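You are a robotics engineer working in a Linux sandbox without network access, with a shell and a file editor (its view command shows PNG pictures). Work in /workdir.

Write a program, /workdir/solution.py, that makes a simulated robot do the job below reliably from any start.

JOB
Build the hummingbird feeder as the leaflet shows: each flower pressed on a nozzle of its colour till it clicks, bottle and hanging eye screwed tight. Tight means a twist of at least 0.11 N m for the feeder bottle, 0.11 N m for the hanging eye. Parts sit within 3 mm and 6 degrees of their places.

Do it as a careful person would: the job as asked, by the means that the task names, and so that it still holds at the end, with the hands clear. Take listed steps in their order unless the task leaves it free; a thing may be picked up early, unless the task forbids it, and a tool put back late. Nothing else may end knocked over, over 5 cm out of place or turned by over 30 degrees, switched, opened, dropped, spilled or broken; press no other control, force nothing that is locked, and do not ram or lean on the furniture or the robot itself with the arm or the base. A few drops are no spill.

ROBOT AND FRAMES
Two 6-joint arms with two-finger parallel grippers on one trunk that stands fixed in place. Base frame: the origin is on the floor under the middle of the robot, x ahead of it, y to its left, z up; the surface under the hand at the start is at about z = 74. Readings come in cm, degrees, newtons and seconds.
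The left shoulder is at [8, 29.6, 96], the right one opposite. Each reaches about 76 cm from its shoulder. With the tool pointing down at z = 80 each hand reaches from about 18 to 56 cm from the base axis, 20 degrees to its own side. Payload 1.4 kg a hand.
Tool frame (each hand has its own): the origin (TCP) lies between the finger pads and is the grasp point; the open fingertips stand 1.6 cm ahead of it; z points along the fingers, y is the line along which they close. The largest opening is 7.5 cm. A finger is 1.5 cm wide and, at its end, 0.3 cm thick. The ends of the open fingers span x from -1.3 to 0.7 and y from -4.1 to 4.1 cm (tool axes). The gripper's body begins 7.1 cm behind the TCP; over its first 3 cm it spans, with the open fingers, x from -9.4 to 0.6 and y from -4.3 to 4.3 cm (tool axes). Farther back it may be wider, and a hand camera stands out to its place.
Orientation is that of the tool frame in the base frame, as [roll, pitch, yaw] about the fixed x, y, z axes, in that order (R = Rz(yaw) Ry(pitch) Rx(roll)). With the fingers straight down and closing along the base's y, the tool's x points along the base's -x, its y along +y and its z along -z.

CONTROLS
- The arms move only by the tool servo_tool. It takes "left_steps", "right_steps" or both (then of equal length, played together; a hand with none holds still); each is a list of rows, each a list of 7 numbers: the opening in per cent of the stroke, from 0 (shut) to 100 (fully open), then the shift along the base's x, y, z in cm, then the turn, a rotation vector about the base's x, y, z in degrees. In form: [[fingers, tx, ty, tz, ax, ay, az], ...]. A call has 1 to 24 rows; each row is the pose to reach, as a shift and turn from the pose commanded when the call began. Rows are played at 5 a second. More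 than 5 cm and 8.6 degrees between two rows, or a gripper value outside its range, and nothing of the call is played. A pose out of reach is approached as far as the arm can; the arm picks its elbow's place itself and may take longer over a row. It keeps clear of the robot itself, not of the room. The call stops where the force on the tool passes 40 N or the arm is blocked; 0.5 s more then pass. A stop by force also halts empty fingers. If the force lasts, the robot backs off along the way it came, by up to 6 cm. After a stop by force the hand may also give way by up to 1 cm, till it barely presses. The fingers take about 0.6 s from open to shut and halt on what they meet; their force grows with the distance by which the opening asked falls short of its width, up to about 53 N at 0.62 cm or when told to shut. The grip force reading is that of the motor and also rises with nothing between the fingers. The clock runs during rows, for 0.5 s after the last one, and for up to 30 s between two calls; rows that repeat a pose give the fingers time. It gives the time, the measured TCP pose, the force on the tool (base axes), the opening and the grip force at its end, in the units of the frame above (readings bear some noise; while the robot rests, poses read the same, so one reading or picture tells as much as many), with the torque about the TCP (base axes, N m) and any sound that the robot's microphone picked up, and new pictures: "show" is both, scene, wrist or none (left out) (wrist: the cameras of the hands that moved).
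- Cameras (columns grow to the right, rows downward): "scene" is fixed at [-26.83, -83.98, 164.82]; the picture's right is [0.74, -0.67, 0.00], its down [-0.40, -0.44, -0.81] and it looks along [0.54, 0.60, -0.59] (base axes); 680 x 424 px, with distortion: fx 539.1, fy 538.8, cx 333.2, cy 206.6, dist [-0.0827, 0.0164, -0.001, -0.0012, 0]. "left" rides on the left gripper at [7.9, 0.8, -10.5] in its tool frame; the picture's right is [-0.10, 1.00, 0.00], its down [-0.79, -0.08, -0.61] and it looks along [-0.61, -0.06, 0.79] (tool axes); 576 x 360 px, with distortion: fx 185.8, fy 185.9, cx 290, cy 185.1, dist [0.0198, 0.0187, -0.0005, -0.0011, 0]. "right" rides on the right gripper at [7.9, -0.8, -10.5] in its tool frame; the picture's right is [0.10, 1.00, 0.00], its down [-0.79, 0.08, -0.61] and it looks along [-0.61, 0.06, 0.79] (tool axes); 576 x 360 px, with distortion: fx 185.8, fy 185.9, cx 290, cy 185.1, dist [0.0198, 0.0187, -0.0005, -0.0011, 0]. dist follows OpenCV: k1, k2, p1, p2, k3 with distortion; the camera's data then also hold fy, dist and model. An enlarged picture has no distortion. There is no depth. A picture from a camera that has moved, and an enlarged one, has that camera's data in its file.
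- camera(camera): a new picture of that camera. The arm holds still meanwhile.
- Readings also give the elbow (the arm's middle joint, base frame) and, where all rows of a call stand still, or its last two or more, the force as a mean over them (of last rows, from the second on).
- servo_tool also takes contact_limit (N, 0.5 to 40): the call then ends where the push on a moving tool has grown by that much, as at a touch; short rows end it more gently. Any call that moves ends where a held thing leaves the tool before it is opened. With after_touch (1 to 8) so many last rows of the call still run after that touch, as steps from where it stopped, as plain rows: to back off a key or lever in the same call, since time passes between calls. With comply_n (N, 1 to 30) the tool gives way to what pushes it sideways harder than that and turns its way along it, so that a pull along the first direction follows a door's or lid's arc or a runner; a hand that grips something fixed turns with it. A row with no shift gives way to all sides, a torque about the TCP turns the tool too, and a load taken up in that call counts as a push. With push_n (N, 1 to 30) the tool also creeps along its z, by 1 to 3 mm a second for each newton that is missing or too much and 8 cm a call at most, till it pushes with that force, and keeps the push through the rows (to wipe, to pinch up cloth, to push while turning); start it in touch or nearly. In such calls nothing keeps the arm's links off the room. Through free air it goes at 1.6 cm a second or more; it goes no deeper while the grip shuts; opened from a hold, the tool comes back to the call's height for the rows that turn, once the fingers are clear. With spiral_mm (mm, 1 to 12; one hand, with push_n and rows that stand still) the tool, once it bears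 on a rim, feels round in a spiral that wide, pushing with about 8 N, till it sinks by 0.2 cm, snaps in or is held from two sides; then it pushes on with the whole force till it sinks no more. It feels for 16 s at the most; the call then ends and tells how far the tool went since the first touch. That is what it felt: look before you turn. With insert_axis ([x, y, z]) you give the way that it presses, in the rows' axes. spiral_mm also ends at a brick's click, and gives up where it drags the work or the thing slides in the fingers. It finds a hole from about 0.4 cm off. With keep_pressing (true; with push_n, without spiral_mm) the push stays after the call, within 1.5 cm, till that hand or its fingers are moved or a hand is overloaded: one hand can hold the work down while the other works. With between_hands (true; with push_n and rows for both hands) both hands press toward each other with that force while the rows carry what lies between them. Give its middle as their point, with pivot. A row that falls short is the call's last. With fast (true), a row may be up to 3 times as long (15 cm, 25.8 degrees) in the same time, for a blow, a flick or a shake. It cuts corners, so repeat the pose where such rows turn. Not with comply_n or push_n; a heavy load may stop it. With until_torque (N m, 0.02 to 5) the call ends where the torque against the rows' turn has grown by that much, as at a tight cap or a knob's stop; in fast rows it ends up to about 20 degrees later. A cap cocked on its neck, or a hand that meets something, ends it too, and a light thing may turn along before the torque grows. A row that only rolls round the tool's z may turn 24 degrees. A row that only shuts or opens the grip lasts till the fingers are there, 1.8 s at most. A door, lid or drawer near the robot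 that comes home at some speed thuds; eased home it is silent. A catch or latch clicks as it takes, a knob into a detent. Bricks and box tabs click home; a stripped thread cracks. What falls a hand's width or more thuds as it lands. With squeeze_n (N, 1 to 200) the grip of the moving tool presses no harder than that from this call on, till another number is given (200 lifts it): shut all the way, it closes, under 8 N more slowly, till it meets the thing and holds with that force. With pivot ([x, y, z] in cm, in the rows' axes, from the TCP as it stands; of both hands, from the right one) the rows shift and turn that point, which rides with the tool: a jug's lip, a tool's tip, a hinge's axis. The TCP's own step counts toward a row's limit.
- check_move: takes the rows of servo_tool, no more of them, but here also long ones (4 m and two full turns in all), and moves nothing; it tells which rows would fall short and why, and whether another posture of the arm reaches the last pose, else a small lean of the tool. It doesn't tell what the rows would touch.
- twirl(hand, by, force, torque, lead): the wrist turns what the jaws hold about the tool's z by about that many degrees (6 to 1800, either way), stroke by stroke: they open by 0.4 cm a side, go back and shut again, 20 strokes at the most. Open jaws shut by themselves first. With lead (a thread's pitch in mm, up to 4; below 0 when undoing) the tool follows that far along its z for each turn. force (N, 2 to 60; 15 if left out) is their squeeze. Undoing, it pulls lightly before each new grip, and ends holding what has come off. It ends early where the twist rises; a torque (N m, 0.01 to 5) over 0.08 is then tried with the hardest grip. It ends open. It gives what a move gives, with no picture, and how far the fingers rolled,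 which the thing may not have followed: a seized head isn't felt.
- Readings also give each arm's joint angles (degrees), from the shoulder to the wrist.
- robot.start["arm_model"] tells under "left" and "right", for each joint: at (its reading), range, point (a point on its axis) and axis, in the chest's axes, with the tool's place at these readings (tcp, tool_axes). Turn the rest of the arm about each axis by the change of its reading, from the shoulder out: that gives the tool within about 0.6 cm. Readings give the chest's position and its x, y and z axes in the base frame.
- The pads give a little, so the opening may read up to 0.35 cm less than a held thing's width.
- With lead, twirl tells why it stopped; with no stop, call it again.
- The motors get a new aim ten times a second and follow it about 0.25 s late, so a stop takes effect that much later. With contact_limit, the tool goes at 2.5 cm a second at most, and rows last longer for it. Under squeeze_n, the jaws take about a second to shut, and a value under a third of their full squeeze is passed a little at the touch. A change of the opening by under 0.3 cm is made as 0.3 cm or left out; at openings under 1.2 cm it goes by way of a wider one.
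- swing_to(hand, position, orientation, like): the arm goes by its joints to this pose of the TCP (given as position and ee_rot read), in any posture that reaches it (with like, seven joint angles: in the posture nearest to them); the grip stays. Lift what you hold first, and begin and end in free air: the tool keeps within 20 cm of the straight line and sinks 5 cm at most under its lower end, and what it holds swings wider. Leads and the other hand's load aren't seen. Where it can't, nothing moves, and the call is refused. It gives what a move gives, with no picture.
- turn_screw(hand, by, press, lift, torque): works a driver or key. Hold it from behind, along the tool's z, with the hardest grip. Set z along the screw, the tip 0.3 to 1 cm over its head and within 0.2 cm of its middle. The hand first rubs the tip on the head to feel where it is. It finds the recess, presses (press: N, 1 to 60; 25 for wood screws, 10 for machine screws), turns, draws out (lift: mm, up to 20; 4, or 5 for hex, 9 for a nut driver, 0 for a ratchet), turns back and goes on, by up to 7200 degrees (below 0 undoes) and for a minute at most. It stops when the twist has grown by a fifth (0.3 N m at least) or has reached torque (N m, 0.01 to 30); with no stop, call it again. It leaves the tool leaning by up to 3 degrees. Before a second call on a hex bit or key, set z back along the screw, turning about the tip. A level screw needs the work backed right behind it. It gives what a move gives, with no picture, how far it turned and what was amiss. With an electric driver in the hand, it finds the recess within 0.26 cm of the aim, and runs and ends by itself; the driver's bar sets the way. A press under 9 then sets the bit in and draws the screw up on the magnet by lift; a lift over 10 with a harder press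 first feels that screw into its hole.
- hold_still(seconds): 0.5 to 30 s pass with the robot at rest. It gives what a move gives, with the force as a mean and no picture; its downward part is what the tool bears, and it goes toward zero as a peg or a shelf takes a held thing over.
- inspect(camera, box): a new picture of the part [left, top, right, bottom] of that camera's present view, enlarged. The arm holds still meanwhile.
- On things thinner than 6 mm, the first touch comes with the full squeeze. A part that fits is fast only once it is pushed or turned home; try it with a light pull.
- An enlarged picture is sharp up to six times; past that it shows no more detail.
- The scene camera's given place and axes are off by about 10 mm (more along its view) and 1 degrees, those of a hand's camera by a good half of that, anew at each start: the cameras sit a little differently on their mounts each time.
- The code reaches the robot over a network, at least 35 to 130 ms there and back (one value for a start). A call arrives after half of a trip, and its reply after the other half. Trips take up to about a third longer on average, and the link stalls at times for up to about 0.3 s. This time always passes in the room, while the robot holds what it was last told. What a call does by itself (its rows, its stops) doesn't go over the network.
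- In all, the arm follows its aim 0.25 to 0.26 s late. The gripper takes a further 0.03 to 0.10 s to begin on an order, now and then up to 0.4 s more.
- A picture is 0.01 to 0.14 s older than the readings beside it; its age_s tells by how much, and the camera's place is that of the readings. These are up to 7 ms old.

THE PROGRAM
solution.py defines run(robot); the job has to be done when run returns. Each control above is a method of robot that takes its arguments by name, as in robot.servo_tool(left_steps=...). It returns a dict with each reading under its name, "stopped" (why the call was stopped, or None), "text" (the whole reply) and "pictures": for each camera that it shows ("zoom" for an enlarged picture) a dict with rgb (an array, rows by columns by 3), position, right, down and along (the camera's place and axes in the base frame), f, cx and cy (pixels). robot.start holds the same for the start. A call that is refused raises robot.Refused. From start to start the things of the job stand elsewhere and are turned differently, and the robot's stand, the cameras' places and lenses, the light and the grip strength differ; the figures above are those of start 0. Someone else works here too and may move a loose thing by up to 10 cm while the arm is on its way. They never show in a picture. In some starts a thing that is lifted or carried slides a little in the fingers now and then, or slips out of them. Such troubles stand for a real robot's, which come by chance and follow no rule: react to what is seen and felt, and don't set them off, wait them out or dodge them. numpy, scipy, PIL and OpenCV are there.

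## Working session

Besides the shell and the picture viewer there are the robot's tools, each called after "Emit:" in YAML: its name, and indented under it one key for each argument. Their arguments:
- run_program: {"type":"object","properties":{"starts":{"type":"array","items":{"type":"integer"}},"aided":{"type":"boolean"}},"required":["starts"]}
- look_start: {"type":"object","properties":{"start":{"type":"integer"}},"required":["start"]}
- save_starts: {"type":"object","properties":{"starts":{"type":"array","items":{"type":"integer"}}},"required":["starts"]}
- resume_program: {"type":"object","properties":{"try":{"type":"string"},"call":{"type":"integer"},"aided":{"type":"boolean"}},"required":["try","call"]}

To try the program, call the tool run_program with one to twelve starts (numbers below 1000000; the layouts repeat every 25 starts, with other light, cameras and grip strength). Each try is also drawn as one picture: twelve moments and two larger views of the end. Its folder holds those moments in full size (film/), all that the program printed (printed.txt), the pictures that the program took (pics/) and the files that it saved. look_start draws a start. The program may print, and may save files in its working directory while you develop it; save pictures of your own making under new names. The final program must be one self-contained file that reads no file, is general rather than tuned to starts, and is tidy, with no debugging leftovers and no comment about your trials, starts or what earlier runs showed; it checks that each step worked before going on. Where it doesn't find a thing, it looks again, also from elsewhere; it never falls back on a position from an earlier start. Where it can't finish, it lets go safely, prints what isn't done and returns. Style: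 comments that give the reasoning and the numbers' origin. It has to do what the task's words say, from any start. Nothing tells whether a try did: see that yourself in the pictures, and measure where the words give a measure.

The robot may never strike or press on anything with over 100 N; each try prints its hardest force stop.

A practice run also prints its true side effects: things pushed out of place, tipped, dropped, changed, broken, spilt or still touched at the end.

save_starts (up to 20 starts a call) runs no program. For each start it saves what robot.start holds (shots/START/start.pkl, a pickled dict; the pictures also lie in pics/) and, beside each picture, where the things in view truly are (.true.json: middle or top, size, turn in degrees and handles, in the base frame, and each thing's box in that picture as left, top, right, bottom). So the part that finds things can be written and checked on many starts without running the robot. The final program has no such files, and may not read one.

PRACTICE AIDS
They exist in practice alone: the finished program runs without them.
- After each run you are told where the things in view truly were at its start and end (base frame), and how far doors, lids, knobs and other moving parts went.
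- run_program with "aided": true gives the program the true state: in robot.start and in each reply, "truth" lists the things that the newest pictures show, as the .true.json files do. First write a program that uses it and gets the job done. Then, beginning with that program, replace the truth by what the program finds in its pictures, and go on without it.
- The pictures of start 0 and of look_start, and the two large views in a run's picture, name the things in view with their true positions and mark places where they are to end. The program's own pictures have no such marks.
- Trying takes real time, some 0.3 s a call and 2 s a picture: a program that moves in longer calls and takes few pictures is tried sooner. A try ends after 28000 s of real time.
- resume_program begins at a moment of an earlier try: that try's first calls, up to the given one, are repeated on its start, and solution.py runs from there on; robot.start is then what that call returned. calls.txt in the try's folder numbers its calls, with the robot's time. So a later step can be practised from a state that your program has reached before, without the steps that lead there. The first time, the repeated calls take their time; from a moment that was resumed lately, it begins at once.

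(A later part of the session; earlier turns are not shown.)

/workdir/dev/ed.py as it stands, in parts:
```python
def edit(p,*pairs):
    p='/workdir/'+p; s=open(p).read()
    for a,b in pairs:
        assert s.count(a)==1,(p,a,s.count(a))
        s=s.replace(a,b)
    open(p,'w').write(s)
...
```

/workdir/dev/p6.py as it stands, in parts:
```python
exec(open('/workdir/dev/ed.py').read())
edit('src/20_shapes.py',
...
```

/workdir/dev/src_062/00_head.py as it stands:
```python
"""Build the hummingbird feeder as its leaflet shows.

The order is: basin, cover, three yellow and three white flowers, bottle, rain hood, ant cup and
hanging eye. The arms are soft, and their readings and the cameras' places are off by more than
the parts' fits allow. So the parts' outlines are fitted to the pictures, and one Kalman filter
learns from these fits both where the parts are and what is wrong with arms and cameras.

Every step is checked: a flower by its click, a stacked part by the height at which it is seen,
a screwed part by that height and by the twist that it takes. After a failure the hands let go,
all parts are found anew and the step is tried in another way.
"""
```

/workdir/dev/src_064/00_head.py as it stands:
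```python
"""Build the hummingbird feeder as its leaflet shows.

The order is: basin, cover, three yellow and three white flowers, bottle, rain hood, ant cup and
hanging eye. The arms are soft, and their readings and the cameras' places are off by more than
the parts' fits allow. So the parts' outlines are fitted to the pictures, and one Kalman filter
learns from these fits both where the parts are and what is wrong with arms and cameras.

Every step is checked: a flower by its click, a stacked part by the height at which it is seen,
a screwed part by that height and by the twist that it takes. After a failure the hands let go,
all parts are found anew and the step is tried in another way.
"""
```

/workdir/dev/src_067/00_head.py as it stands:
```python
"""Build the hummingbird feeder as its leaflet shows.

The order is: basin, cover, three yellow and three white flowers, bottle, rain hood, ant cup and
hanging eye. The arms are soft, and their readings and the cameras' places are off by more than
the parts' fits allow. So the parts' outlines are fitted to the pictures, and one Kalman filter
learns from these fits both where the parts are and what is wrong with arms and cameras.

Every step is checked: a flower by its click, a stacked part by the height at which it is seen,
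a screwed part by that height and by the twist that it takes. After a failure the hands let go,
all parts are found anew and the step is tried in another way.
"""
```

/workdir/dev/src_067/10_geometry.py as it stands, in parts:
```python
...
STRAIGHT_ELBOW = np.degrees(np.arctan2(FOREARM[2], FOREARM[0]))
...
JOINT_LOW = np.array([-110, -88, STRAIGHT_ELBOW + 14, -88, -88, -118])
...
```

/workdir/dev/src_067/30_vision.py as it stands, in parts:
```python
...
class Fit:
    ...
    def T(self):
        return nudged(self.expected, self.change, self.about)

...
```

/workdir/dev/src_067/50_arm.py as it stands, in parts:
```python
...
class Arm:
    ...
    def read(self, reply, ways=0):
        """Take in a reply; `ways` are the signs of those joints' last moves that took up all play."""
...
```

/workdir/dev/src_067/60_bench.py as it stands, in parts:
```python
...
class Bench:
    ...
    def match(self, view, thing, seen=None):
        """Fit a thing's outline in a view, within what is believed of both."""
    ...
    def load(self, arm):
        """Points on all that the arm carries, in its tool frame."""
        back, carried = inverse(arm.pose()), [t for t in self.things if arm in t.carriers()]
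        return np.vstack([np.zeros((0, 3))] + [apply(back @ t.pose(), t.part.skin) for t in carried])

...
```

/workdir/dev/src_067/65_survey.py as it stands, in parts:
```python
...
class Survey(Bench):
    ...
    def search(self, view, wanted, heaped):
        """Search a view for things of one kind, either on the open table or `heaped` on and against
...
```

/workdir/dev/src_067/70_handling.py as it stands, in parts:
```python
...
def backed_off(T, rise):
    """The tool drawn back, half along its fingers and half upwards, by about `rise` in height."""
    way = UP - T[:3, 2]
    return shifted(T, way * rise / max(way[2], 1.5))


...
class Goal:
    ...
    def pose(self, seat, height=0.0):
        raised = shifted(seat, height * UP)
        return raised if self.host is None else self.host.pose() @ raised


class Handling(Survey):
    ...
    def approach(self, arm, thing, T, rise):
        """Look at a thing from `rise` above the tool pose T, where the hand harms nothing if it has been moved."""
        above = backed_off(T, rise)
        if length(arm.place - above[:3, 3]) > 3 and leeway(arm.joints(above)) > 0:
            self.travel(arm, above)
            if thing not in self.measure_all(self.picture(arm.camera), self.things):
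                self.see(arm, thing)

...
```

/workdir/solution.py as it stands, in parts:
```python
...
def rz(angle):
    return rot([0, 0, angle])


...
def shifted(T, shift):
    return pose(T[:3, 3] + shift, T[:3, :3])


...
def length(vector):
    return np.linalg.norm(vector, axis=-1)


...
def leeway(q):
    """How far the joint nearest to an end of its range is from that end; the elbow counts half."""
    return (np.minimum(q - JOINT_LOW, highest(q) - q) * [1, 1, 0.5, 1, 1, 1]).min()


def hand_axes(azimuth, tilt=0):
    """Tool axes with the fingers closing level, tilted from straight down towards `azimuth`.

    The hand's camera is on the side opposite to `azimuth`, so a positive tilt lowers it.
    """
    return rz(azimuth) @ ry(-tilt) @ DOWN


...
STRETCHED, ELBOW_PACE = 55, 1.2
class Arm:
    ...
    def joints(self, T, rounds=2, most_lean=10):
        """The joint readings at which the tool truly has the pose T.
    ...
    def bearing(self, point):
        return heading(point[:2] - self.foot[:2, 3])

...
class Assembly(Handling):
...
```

View /workdir/runs/075_start550/pics/722_zoom.png

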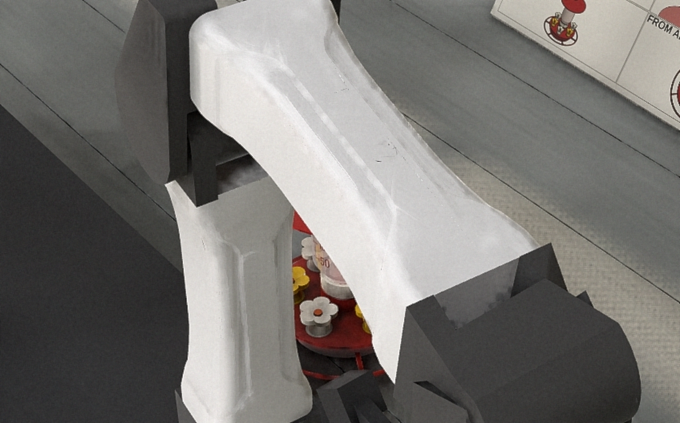

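```bash
cd /workdir; cat > dev/j3.py <<'EOF'
import pickle,sys,glob,numpy as np,re
np.set_printoptions(precision=0,suppress=True,linewidth=200)
L=pickle.load(open('runs/075_start712/lags.pkl','rb'))
for l in L:
    if 477<=l[0]<=496: print(l[0],l[1],'q',l[2],'cmd',l[3],l[7],l[8])
EOF
python3 dev/j3.py; sed -n 1,271p src/60_bench.py | sed -n '/def route/,/def take_turn/p'; sed -n '/def travel/,/^    def [a-z_]*(/p' src/60_bench.py
```

```text
479 right q [  -1.   65.   31.   71.   -0. -101.] cmd [  -1.   65.   33.   77.   -0. -101.] None travel
481 right q [44. 22. 89. 63. -0. 10.] cmd [45. 21. 90. 62. -0. 10.] 0 travel
488 right q [ 11.  63.  47.  64. -10. 112.] cmd [ 12.  64.  47.  62. -10. 112.] None travel
490 right q [ 12.  59.  55.  56. -11. 111.] cmd [ 11.  60.  56.  55. -10. 112.] None settle
491 right q [ 12.  58.  58.  55. -11. 112.] cmd [ 11.  59.  58.  54. -10. 112.] None settle
492 right q [ 12.  58.  58.  54. -10. 111.] cmd [ 11.  59.  59.  54. -10. 112.] None settle
493 right q [ 12.  58.  59.  54. -10. 111.] cmd [ 11.  58.  59.  54. -10. 112.] None settle
494 right q [ 11.  60.  61.  49. -10. 112.] cmd [ 11.  61.  61.  49. -10. 112.] 0 slide
495 right q [ 11.  60.  61.  49. -10. 112.] cmd [ 11.  61.  61.  49. -10. 112.] x close_on
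496 right q [ 12.  58.  59.  55. -10. 111.] cmd [ 12.  56.  59.  54. -10. 111.] None slide
    def route(self, arm, T, wanted):
        """Joint readings on a way to T that keeps the `wanted` room, or None.

        Where the straight way is barred, trees grow from both ends till they meet (RRT-connect).
        """
        obstacles = self.obstacles(arm)
        points = np.vstack([self.load(arm)] + [finger_points(gap) for gap in (arm.gap, arm.opening or arm.gap)])
        start, goal, ends = arm.q, arm.joints(T), [arm.pose(), T]
        rooms = [self.room(arm, end, obstacles, points) for end in ends]

        def free(q):
            # Near either end, the need grows from the room that this end has.
            here = arm.pose(q=q)
            needs = [room - 0.3 + 0.25 * length(here[:3, 3] - end[:3, 3]) for room, end in zip(rooms, ends)]
            return (self.room(arm, here, obstacles, points) >= np.min([wanted, *needs], 0)).all()

        def steps(a, b):
            return np.linspace(a, b, int(2 + length((b - a) * JOINT_SWEEP) / 1.5))[1:]

        def grow(tree, target):
            way = min(tree, key=lambda way: length((way[-1] - target) * JOINT_SWEEP))
            for k, q in enumerate(itertools.takewhile(free, steps(way[-1], target))):
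                way = way + [q]
                if k % 3 == 2:
                    tree.append(way)
            return way

        trees, halfway = [[[start]], [[goal]]], forward(arm.side, (start + goal) / 2)
        arches = [goal] + [joints_for(arm.side, shifted(halfway, rise * UP)) for rise in (3, 6, 10, 15)]
        for k in range(300):
            anywhere = start + self.random.random() * (goal - start) + self.random.normal(size=6) * min(3 + k, 25)
            target = np.clip(arches[k] if k < len(arches) else anywhere, JOINT_LOW + 1, JOINT_HIGH - 1)
            first = grow(trees[k % 2], target)
            second = grow(trees[1 - k % 2], first[-1])
            if np.allclose(first[-1], second[-1]):
                way = (first + second[::-1])[::-1 if k % 2 else 1]
                for _ in range(40 if k else 0):
                    i, j = sorted(self.random.integers(len(way), size=2))
                    cut = list(steps(way[i], way[j]))
                    if len(cut) < j - i and all(map(free, cut)):
                        way[i + 1:j + 1] = cut
                return way[2:-1:2] + [goal] if k else [goal]
        return None

    def travel(self, arm, T):
        way = self.route(arm, T, WAY_ROOM) or self.route(arm, T, WAY_ROOM / 2)
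        if way is None:
            raise Trouble(f'there is no free way for the {arm.side} hand')
        arm.refuge, back = None, way[-2::-1] + [arm.q]
        try:
            arm.follow(way)
            if length(arm.place - T[:3, 3]) > 2:
                raise Blocked(f'the {arm.side} hand did not get where it should')
        except Blocked:
            arm.follow(back, push=0)
            raise

    def park(self, arm):
        """Out to the side and a little back, clear of the other arm and of the scene camera's view."""
        T = pose([2, 53.5 * SIDE[arm.side], 99], hand_axes(100 * SIDE[arm.side]))
        if length(arm.place - T[:3, 3]) > 3:
            self.travel(arm, T)

    def take_turn(self, arm):
    def travel(self, arm, T):
        way = self.route(arm, T, WAY_ROOM) or self.route(arm, T, WAY_ROOM / 2)
        if way is None:
            raise Trouble(f'there is no free way for the {arm.side} hand')
        arm.refuge, back = None, way[-2::-1] + [arm.q]
        try:
            arm.follow(way)
            if length(arm.place - T[:3, 3]) > 2:
                raise Blocked(f'the {arm.side} hand did not get where it should')
        except Blocked:
            arm.follow(back, push=0)
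            raise

    def park(self, arm):
```

```bash
cd /workdir; grep -E "ant cup" runs/075_start550/log.txt | grep -E "DONE|fit\[" | tail -3 | cut -c1-150; cat > dev/j3.py <<'EOF'
import pickle,sys,glob,numpy as np,re
np.set_printoptions(precision=0,suppress=True,linewidth=200)
low=[]
for d in sorted(glob.glob('runs/06[2-6]_*')+glob.glob('runs/075_*')):
    try: L=pickle.load(open(d+'/lags.pkl','rb')); T=open(d+'/log.txt').read().split('\n')
    except Exception: continue
    for k,l in enumerate(T):
        if re.search('held back|did not get where|passed its limit',l) and not l.startswith(' '):
            ns=[int(m.group(1)) for t in T[max(0,k-12):k] for m in [re.match(r' +\[(\d+)\] [lr] n',t)] if m][-2:]
            print(d[5:],l[:60],[(x[0],x[8],int(x[4][2]),int(x[3][2])) for x in L if x[0] in ns])
    for a,b in zip(L,L[1:]):
        if a[8]=='travel' and a[7] is None and a[2][2]<48: low.append((int(a[2][2]),int(b[2][2]) if b[1]==a[1] else -1,b[8]))
print(len(low)); print(sorted(low)[:70])
EOF
python3 dev/j3.py; grep -n "approach(" src/*.py; python3 -c "
exec(open('/workdir/src/00_head.py').read()+open('/workdir/src/10_geometry.py').read()); print(STRAIGHT_ELBOW,JOINT_LOW)"
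```

```text
      fit[644] right ant cup n91 q0.67 s0.3 d[ 0.01  0.01 -0.   -0.06  0.02 -0.  ] sd[0.06 0.07 0.1 ] -> [0.02 0.04 0.07]
      fit[661] right ant cup n88 q0.73 s0.5 d[-0.02  0.01  0.03 -0.08 -0.09 -0.01] sd[0.08 0.07 0.11] -> [0.04 0.02 0.08]
      fit[662] scene ant cup n68 q0.97 s0.8 d[ 0.02 -0.03  0.03  0.02  0.08  0.  ] sd[0.18 0.24 0.22] -> [0.17 0.23 0.21]
063_start539 hanging eye: the right hand was stopped: stopped in row 11 ( [(646, 'relax', 81, 81), (647, 'let_go', 81, 81)]
066_start550 bottle: the right hand was stopped: stopped in row 3 (right  [(383, 'let_go', 93, 93), (384, 'slide', 88, 87)]
075_start712 hood: the right hand was held back by 3.2 cm [(479, 'travel', 33, 32), (481, 'travel', 89, 90)]
075_start712 hood: the right hand was stopped: stopped in row 2 (right ha [(479, 'travel', 33, 32), (481, 'travel', 89, 90)]
116
[(27, 57, 'travel'), (27, 57, 'travel'), (27, 58, 'travel'), (29, 50, 'travel'), (30, 89, 'travel'), (34, 38, 'travel'), (34, 38, 'travel'), (35, 42, 'travel'), (35, 43, 'travel'), (35, 55, 'travel'), (35, 56, 'travel'), (35, 64, 'travel'), (36, 36, 'see'), (36, 37, 'travel'), (36, 40, 'travel'), (36, 48, 'travel'), (36, 55, 'travel'), (37, 37, 'see'), (37, 37, 'travel'), (37, 38, 'travel'), (37, 38, 'travel'), (37, 40, 'settle'), (37, 41, 'travel'), (38, 37, 'settle'), (38, 38, 'settle'), (38, 38, 'settle'), (38, 40, 'settle'), (38, 40, 'travel'), (39, 38, 'settle'), (39, 42, 'travel'), (40, 39, 'settle'), (40, 41, 'settle'), (40, 41, 'travel'), (40, 42, 'settle'), (40, 42, 'travel'), (40, 44, 'travel'), (40, 44, 'travel'), (40, 45, 'travel'), (41, 39, 'settle'), (41, 39, 'travel'), (41, 41, 'settle'), (41, 43, 'settle'), (41, 46, 'travel'), (42, 40, 'settle'), (42, 40, 'travel'), (42, 41, 'settle'), (42, 42, 'travel'), (42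, 43, 'settle'), (42, 44, 'settle'), (42, 46, 'travel'), (43, 45, 'settle'), (43, 46, 'settle'), (43, 51, 'travel'), (44, 43, 'settle'), (44, 44, 'settle'), (44, 44, 'settle'), (44, 45, 'settle'), (44, 45, 'travel'), (44, 50, 'travel'), (44, 50, 'travel'), (44, 51, 'travel'), (44, 51, 'travel'), (45, 43, 'settle'), (45, 44, 'settle'), (45, 45, 'settle'), (45, 45, 'travel'), (45, 46, 'settle'), (45, 46, 'settle'), (45, 47, 'travel'), (45, 48, 'travel')]
src/70_handling.py:213:    def approach(self, arm, thing, T, rise):
src/70_handling.py:272:        self.approach(arm, grasp.thing, grasp.T, grasp.rise + 5)
src/70_handling.py:407:        self.approach(arm, flower, T, 8)
src/70_handling.py:445:        self.approach(arm, thing, T, 8)
13.76078511179124 [-110.          -88.           27.76078511  -88.          -88.
 -118.        ]
```

```bash
cd /workdir; sed -n 300,461p src/70_handling.py
```

```text
        thing = arm.held
        choice = self.choose_seat(arm, thing, thing.local(), arm.gap, goal)
        if choice is None:
            raise Trouble(f'the {thing.name} cannot be brought to its place as it is held')
        self.travel(arm, self.holding(arm, goal, choice[1], goal.clear + 1.5))
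        return choice[1]

    def let_go(self, arm, thing, host, T, deviation):
        """Take the load off the held thing, believed at T on its host, and open the fingers."""
        thing.put(host, T, deviation)
        arm.held, arm.refuge = None, backed_off(arm.pose(), 3.2)[:3, 3]
        arm.relax()
        arm.grip(arm.gap + 1.2)

    def berths(self, thing, rest):
        """A goal of free places on the table, off the site and within easy reach of a hand."""
        upright, rest = abs(rest[2, 2]) > 0.99, shifted(rest, -apply(rest, thing.about) * [1, 1, 0])
        size = length(apply(rest, thing.part.skin)[:, :2]).max()
        obstacles, spots, seats = self.obstacles(None, [thing]), [], []
        low, high = np.clip(np.add(self.strip, [size / 2, -size / 2]), -46, 46)
        for spot in grid(np.arange(26, 57, 2), np.arange(low, high, 2), [0]):
            arm = min(self.arms, key=lambda arm: arm.distance(spot))
            # At about 36 cm from its foot, an arm can tilt its hand furthest to all sides.
            off, from_site = abs(arm.distance(spot) - 36), length((spot - self.site)[:2])
            room = min(distance_to(obstacles, spot + [[0, 0, TABLE_Z + 1]]), from_site - SITE_RADIUS + 1.5) - size
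            if off < (14 if upright else 5) and room > 2:
                cost = 0.1 * length((spot - thing.middle)[:2]) + 0.3 * off + 2 * max(0, off - 8)
                cost += 2 * max(0, 7 - room) + 0.3 * max(0, 28 - from_site)
                spots.append((cost + self.whim * self.random.random() / 2, arm.bearing(spot), spot))
        for _ in range(4):
            if spots:
                _, bearing, spot = min(spots, key=lambda s: s[0])
                spots = [s for s in spots if length(s[2] - spot) > 7]
                # A lying thing can be stood up unless its foot points at the arm.
                for turn in [0] if upright else (180, 140, -140, 100, -100, 70, -70):
                    seats += spun(pose(spot, rz(bearing + turn)) @ rest, 15 if upright else thing.part.period or 20)
        # A lying thing may have rocked in the fingers; it will rock back when it is let go.
        if thing.part.period and not upright:
            seats = [seat @ pose(R=rz(rock)) for seat in seats for rock in (0, 8, -8)]
        return Goal(None, seats)

    def set_down(self, arm, goal, rest=STANDING):
        """Put the held thing on the table, and see that it stays there."""
        thing = arm.held
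        seat = self.carry(arm, goal)
        with contextlib.suppress(Trouble):  # however it sits in the fingers, it has to be put down
            self.see_held(arm)
        self.measure_all(self.picture(arm.camera), [t for t in self.things if t is not thing])
        arm.settle(self.holding(arm, goal, seat, 1.2), -UP, 0.3)
        # The table's height is known to 3 mm; the soft joints make that a light touch.
        arm.descend(self.holding(arm, goal, seat, -0.2), 0.5)
        seat = shifted(seat, (thing.middle - apply(seat, thing.about)) * [1, 1, 0])
        self.let_go(arm, thing, None, seat, on_table(0.3, 5, abs(rest[2, 2]) > 0.99))
        thing.rests = [rest]
        arm.withdraw()
        if not self.look(arm.camera, thing) and not self.look(self.scene, thing):
            thing.lose()
            raise Trouble(f'the {thing.name} did not stay where it was set down')

    def fetch(self, thing):
        """Bring a thing into easy reach, as upright as one grasp allows."""
        rests, options = steady_rests(thing.part), grasps(thing, covered=self.cover.parent is thing)
        for rest in [rest for rest in rests if rest[2, 2] > thing.pose()[2, 2] - 0.1] or rests:
            goal = self.berths(thing, rest)
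            plan = self.plan(thing, goal, options) or self.plan(thing, goal, end_grasps(thing))
            if plan:
                if self.pick(*plan):
                    self.set_down(plan[0], goal, rest)
                return
        standing_flower = thing in self.flowers and thing.pose()[2, 2] > 0.8
        if not (standing_flower and self.tug(thing)) and not self.drag(thing):
            raise Trouble(f'the {thing.name} is out of reach')

    def pulls(self, thing):
        """(arm, shift) for the free ways on which a thing can be drawn to an arm, the best first."""
        skin, others = apply(thing.pose(), thing.part.skin), self.obstacles(None, [thing])
        arms = sorted(self.arms, key=lambda arm: arm.distance(thing.middle))
        for arm, far, aside in itertools.product(arms, (11, 7, 4), (0, 25, -25, 50, -50)):
            pull = -far * rz(arm.bearing(thing.middle) + aside)[:, 0]
            if min(distance_to(others, skin + pull * share) for share in (0.33, 0.67, 1)) > 0.8:
                yield arm, pull

    def tug(self, flower):
        """Bring a standing flower nearer by a petal's edge, as it tips over if drawn; false if there is no way."""
        petals = apply(flower.pose(), PETAL_HEIGHT * UP)
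        gaps = [(finger_points(PETAL_OPENINGS[0]), self.obstacles(None, [flower]))]
        for arm, pull in self.pulls(flower):
            poses = [pose(petals - PETAL_PINCH * unit(R[:, 2] * [1, 1, 0]) - R @ PAD_TIP, R)
                     for R in stretched_hands(arm.bearing(petals), *LEVEL_HAND)]
            options = [([shifted(T, way + back) for way in (0, pull / 2, pull) for back in (0, -2.2 * T[:3, 2])], T)
                       for T in poses]
            choice = self.choose(arm, options, gaps)
            if choice:
                self.pinch(arm, flower, choice[1], pull)
                return True
        return False

    def pinch(self, arm, flower, T, pull):
        self.take_turn(arm)
        arm.opening, back, planned = PETAL_OPENINGS[0], -2.2 * T[:3, 2], flower.middle

        def seen_pinch():
            self.see(arm, flower)
            if length(flower.middle - planned) > 2.5:
                raise Trouble(f'the {flower.name} is not where its pinch was planned')
            return shifted(T, flower.middle - planned)

        self.approach(arm, flower, T, 8)
        self.travel(arm, shifted(T, flower.middle - planned + back + 2.5 * UP))
        for _ in range(2):
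            arm.settle(shifted(seen_pinch(), back), -back, 0.2)
        arm.refuge = arm.place
        arm.descend(shifted(T, flower.middle - planned + back / 4), 0.5)
        arm.descend(seen_pinch(), 0.3)
        # Until it is set down, the flower may spring out of this grip to anywhere.
        flower.lose()
        for opening in PETAL_OPENINGS[1:]:
            arm.grip(opening, squeeze_n=PETAL_SQUEEZE)
        if arm.gap < PETAL_OPENINGS[-1] + 0.03:
            raise Trouble(f'the fingers missed the petal of the {flower.name}')
        start, arm.refuge = arm.pose(), arm.refuge + pull
        arm.slide(shifted(start, 1.3 * UP), push=0)
        arm.slide(shifted(start, pull + 1.3 * UP), 1.5)
        arm.descend(shifted(start, pull - 0.1 * UP), 0.4)
        flower.put(None, shifted(flower.pose(), (arm.place - start[:3, 3]) * [1, 1, 0]), on_table(0.7, 10))
        arm.grip(PETAL_OPENINGS[0])
        arm.withdraw()
        self.see(arm, flower)

    def drag(self, thing):
        """Lay the shut fingers on a thing and draw it nearer; false if there is no way."""
        top = crest(thing)
        for hand, (arm, pull) in itertools.product((LEVEL_HAND, STEEP_HAND), self.pulls(thing)):
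            # The tips press a little beyond the middle, or the friction on the table tips the thing towards the hand.
            poses = [pose(top - 0.5 * unit(pull) - lowest_tip(R), R) for R in stretched_hands(arm.bearing(top), *hand)]
            options = [([U, backed_off(U, 2.2), shifted(U, pull / 2), shifted(U, pull)], U) for U in poses]
            choice = self.choose(arm, options, [(finger_points(0), self.obstacles(None, [thing]))])
            if choice:
                self.draw(arm, thing, choice[1], pull)
                return True
        return False

    def draw(self, arm, thing, T, pull):
        self.take_turn(arm)
        planned, arm.opening = crest(thing), 2.5
        self.approach(arm, thing, T, 8)
        self.travel(arm, backed_off(shifted(T, crest(thing) - planned), 3))
        self.see(arm, thing)
        T, arm.opening = shifted(T, crest(thing) - planned), 0
        arm.settle(shifted(T, 1.5 * UP), -UP, 0.3)
        arm.refuge = arm.place + UP
        arm.descend(shifted(T, -0.2 * UP), 0.4)
        start = arm.pose()
        arm.slide(start, 0.5, LIGHT_PUSH)
        arm.slide(shifted(start, pull), 0.8, LIGHT_PUSH)
        moved = shifted(thing.pose(), (arm.place - start[:3, 3]) * [1, 1, 0])
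        thing.put(None, moved, on_table(1, 20, abs(moved[2, 2]) > 0.8))
        arm.refuge = arm.place + 3.5 * UP
        arm.relax()
        arm.withdraw()
        arm.grip(2.5)
        self.see(arm, thing)
```

```bash
cd /workdir; python3 - <<'EOF'
exec(open('/workdir/dev/ed.py').read())
edit('src/70_handling.py',
("""        above = backed_off(T, rise)
        if length(""","""        above, inwards = backed_off(T, rise), -rz(arm.bearing(T[:3, 3]))[:, 0]
        # Up there the arm is stretched further than at T, and goes astray; 4 cm inwards bend the elbow enough.
        for _ in range(4):
            if arm.joints(above)[2] < STRETCHED:
                above = shifted(above, inwards)
        if length("""))
EOF
cat dev/final; dev/final; python3 - <<'EOF'
import pickle,numpy as np
np.set_printoptions(precision=0,suppress=True)
exec(open('/workdir/solution.py').read())
import glob
class R: start=pickle.load(open(sorted(glob.glob('/workdir/shots/*/start.pkl'))[0],'rb'))
job=Assembly(R); arm=job.right
for x in (50,55,57,58.5,60):
    T=pose([x,-28,78],hand_axes(100)); a=backed_off(T,8.2); out=[arm.joints(T)[2],arm.joints(a)[2]]
    for _ in range(4):
        if arm.joints(a)[2]<STRETCHED: a=shifted(a,-rz(arm.bearing(T[:3,3]))[:,0])
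    print(x,np.array(out),arm.joints(a),a[:3,3],round(leeway(arm.joints(a))))
EOF
cp solution.py dev/final_076.py; rm -rf dev/src_076; cp -r src dev/src_076; awk 'length>120' solution.py | wc -l; python3 -m pyflakes solution.py; diff dev/final_067.py solution.py
```

```text
#!/bin/bash
cd /workdir; cat src/*.py > solution.py; python3 -c "import ast;ast.parse(open('solution.py').read())"; wc -l solution.py
2438 solution.py
50 [84. 76.] [ 8. 42. 76. 62.  0. 92.] [ 50. -28.  86.] 24
55 [62. 52.] [ 8. 52. 58. 70.  0. 92.] [ 54. -28.  86.] 15
57 [50. 40.] [ 8. 52. 58. 70.  0. 92.] [ 54. -28.  86.] 15
58.5 [37. 37.] [ 7. 54. 55. 72.  0. 93.] [ 55. -28.  86.] 13
60 [28. 35.] [ 7. 59. 45. 76.  0. 93.] [ 56. -28.  86.] 5
0
1697c1697,1701
<         above = backed_off(T, rise)
---
>         above, inwards = backed_off(T, rise), -rz(arm.bearing(T[:3, 3]))[:, 0]
>         # Up there the arm is stretched further than at T, and goes astray; 4 cm inwards bend the elbow enough.
>         for _ in range(4):
>             if arm.joints(above)[2] < STRETCHED:
>                 above = shifted(above, inwards)
1956c1960,1963
< STROKE_ROLL = 106
---
> # So many degrees before its stop a thread's end is awaited, as the count of the turns may be off.
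> ENDING = 60
> # How far the wrist rolls to either side in a stroke, and in one step: a fast row, or two ordinary ones.
> STROKE_ROLL, WIND_STEP = 106, 13.4
1980c1987
<         return self.left < 60
---
>         return self.left < ENDING
2241c2248
<         first, *path = self.arc(arm, apply(thing.pose(), GRIPS[thing.part][0][0] * UP), -STROKE_ROLL, -7)
---
>         first, *path = self.arc(arm, apply(thing.pose(), GRIPS[thing.part][0][0] * UP), -STROKE_ROLL, -WIND_STEP)
2244c2251,2252
<             count = 2 if thread.left < 85 else 6
---
>             # The easy turns go briskly, so that the light feeder is under load no longer than need be.
>             count = int(np.clip((thread.left - ENDING) / WIND_STEP + 1, 1, 8))
2246,2247c2254,2255
<             arm.follow(steps, 1.5, thread.push)
<             thread.note(7 * len(steps), arm.twist)
---
>             arm.follow(steps, 1.5, thread.push, fast=count > 1)
>             thread.note(WIND_STEP * len(steps), arm.twist)
2298c2306
<         while thread.twist < TIGHT and len(thread.hard) < 43:
---
>         while thread.twist < TIGHT and len(thread.hard) * WIND_STEP < ENDING + 540:
python3.13: No module named pyflakes
```

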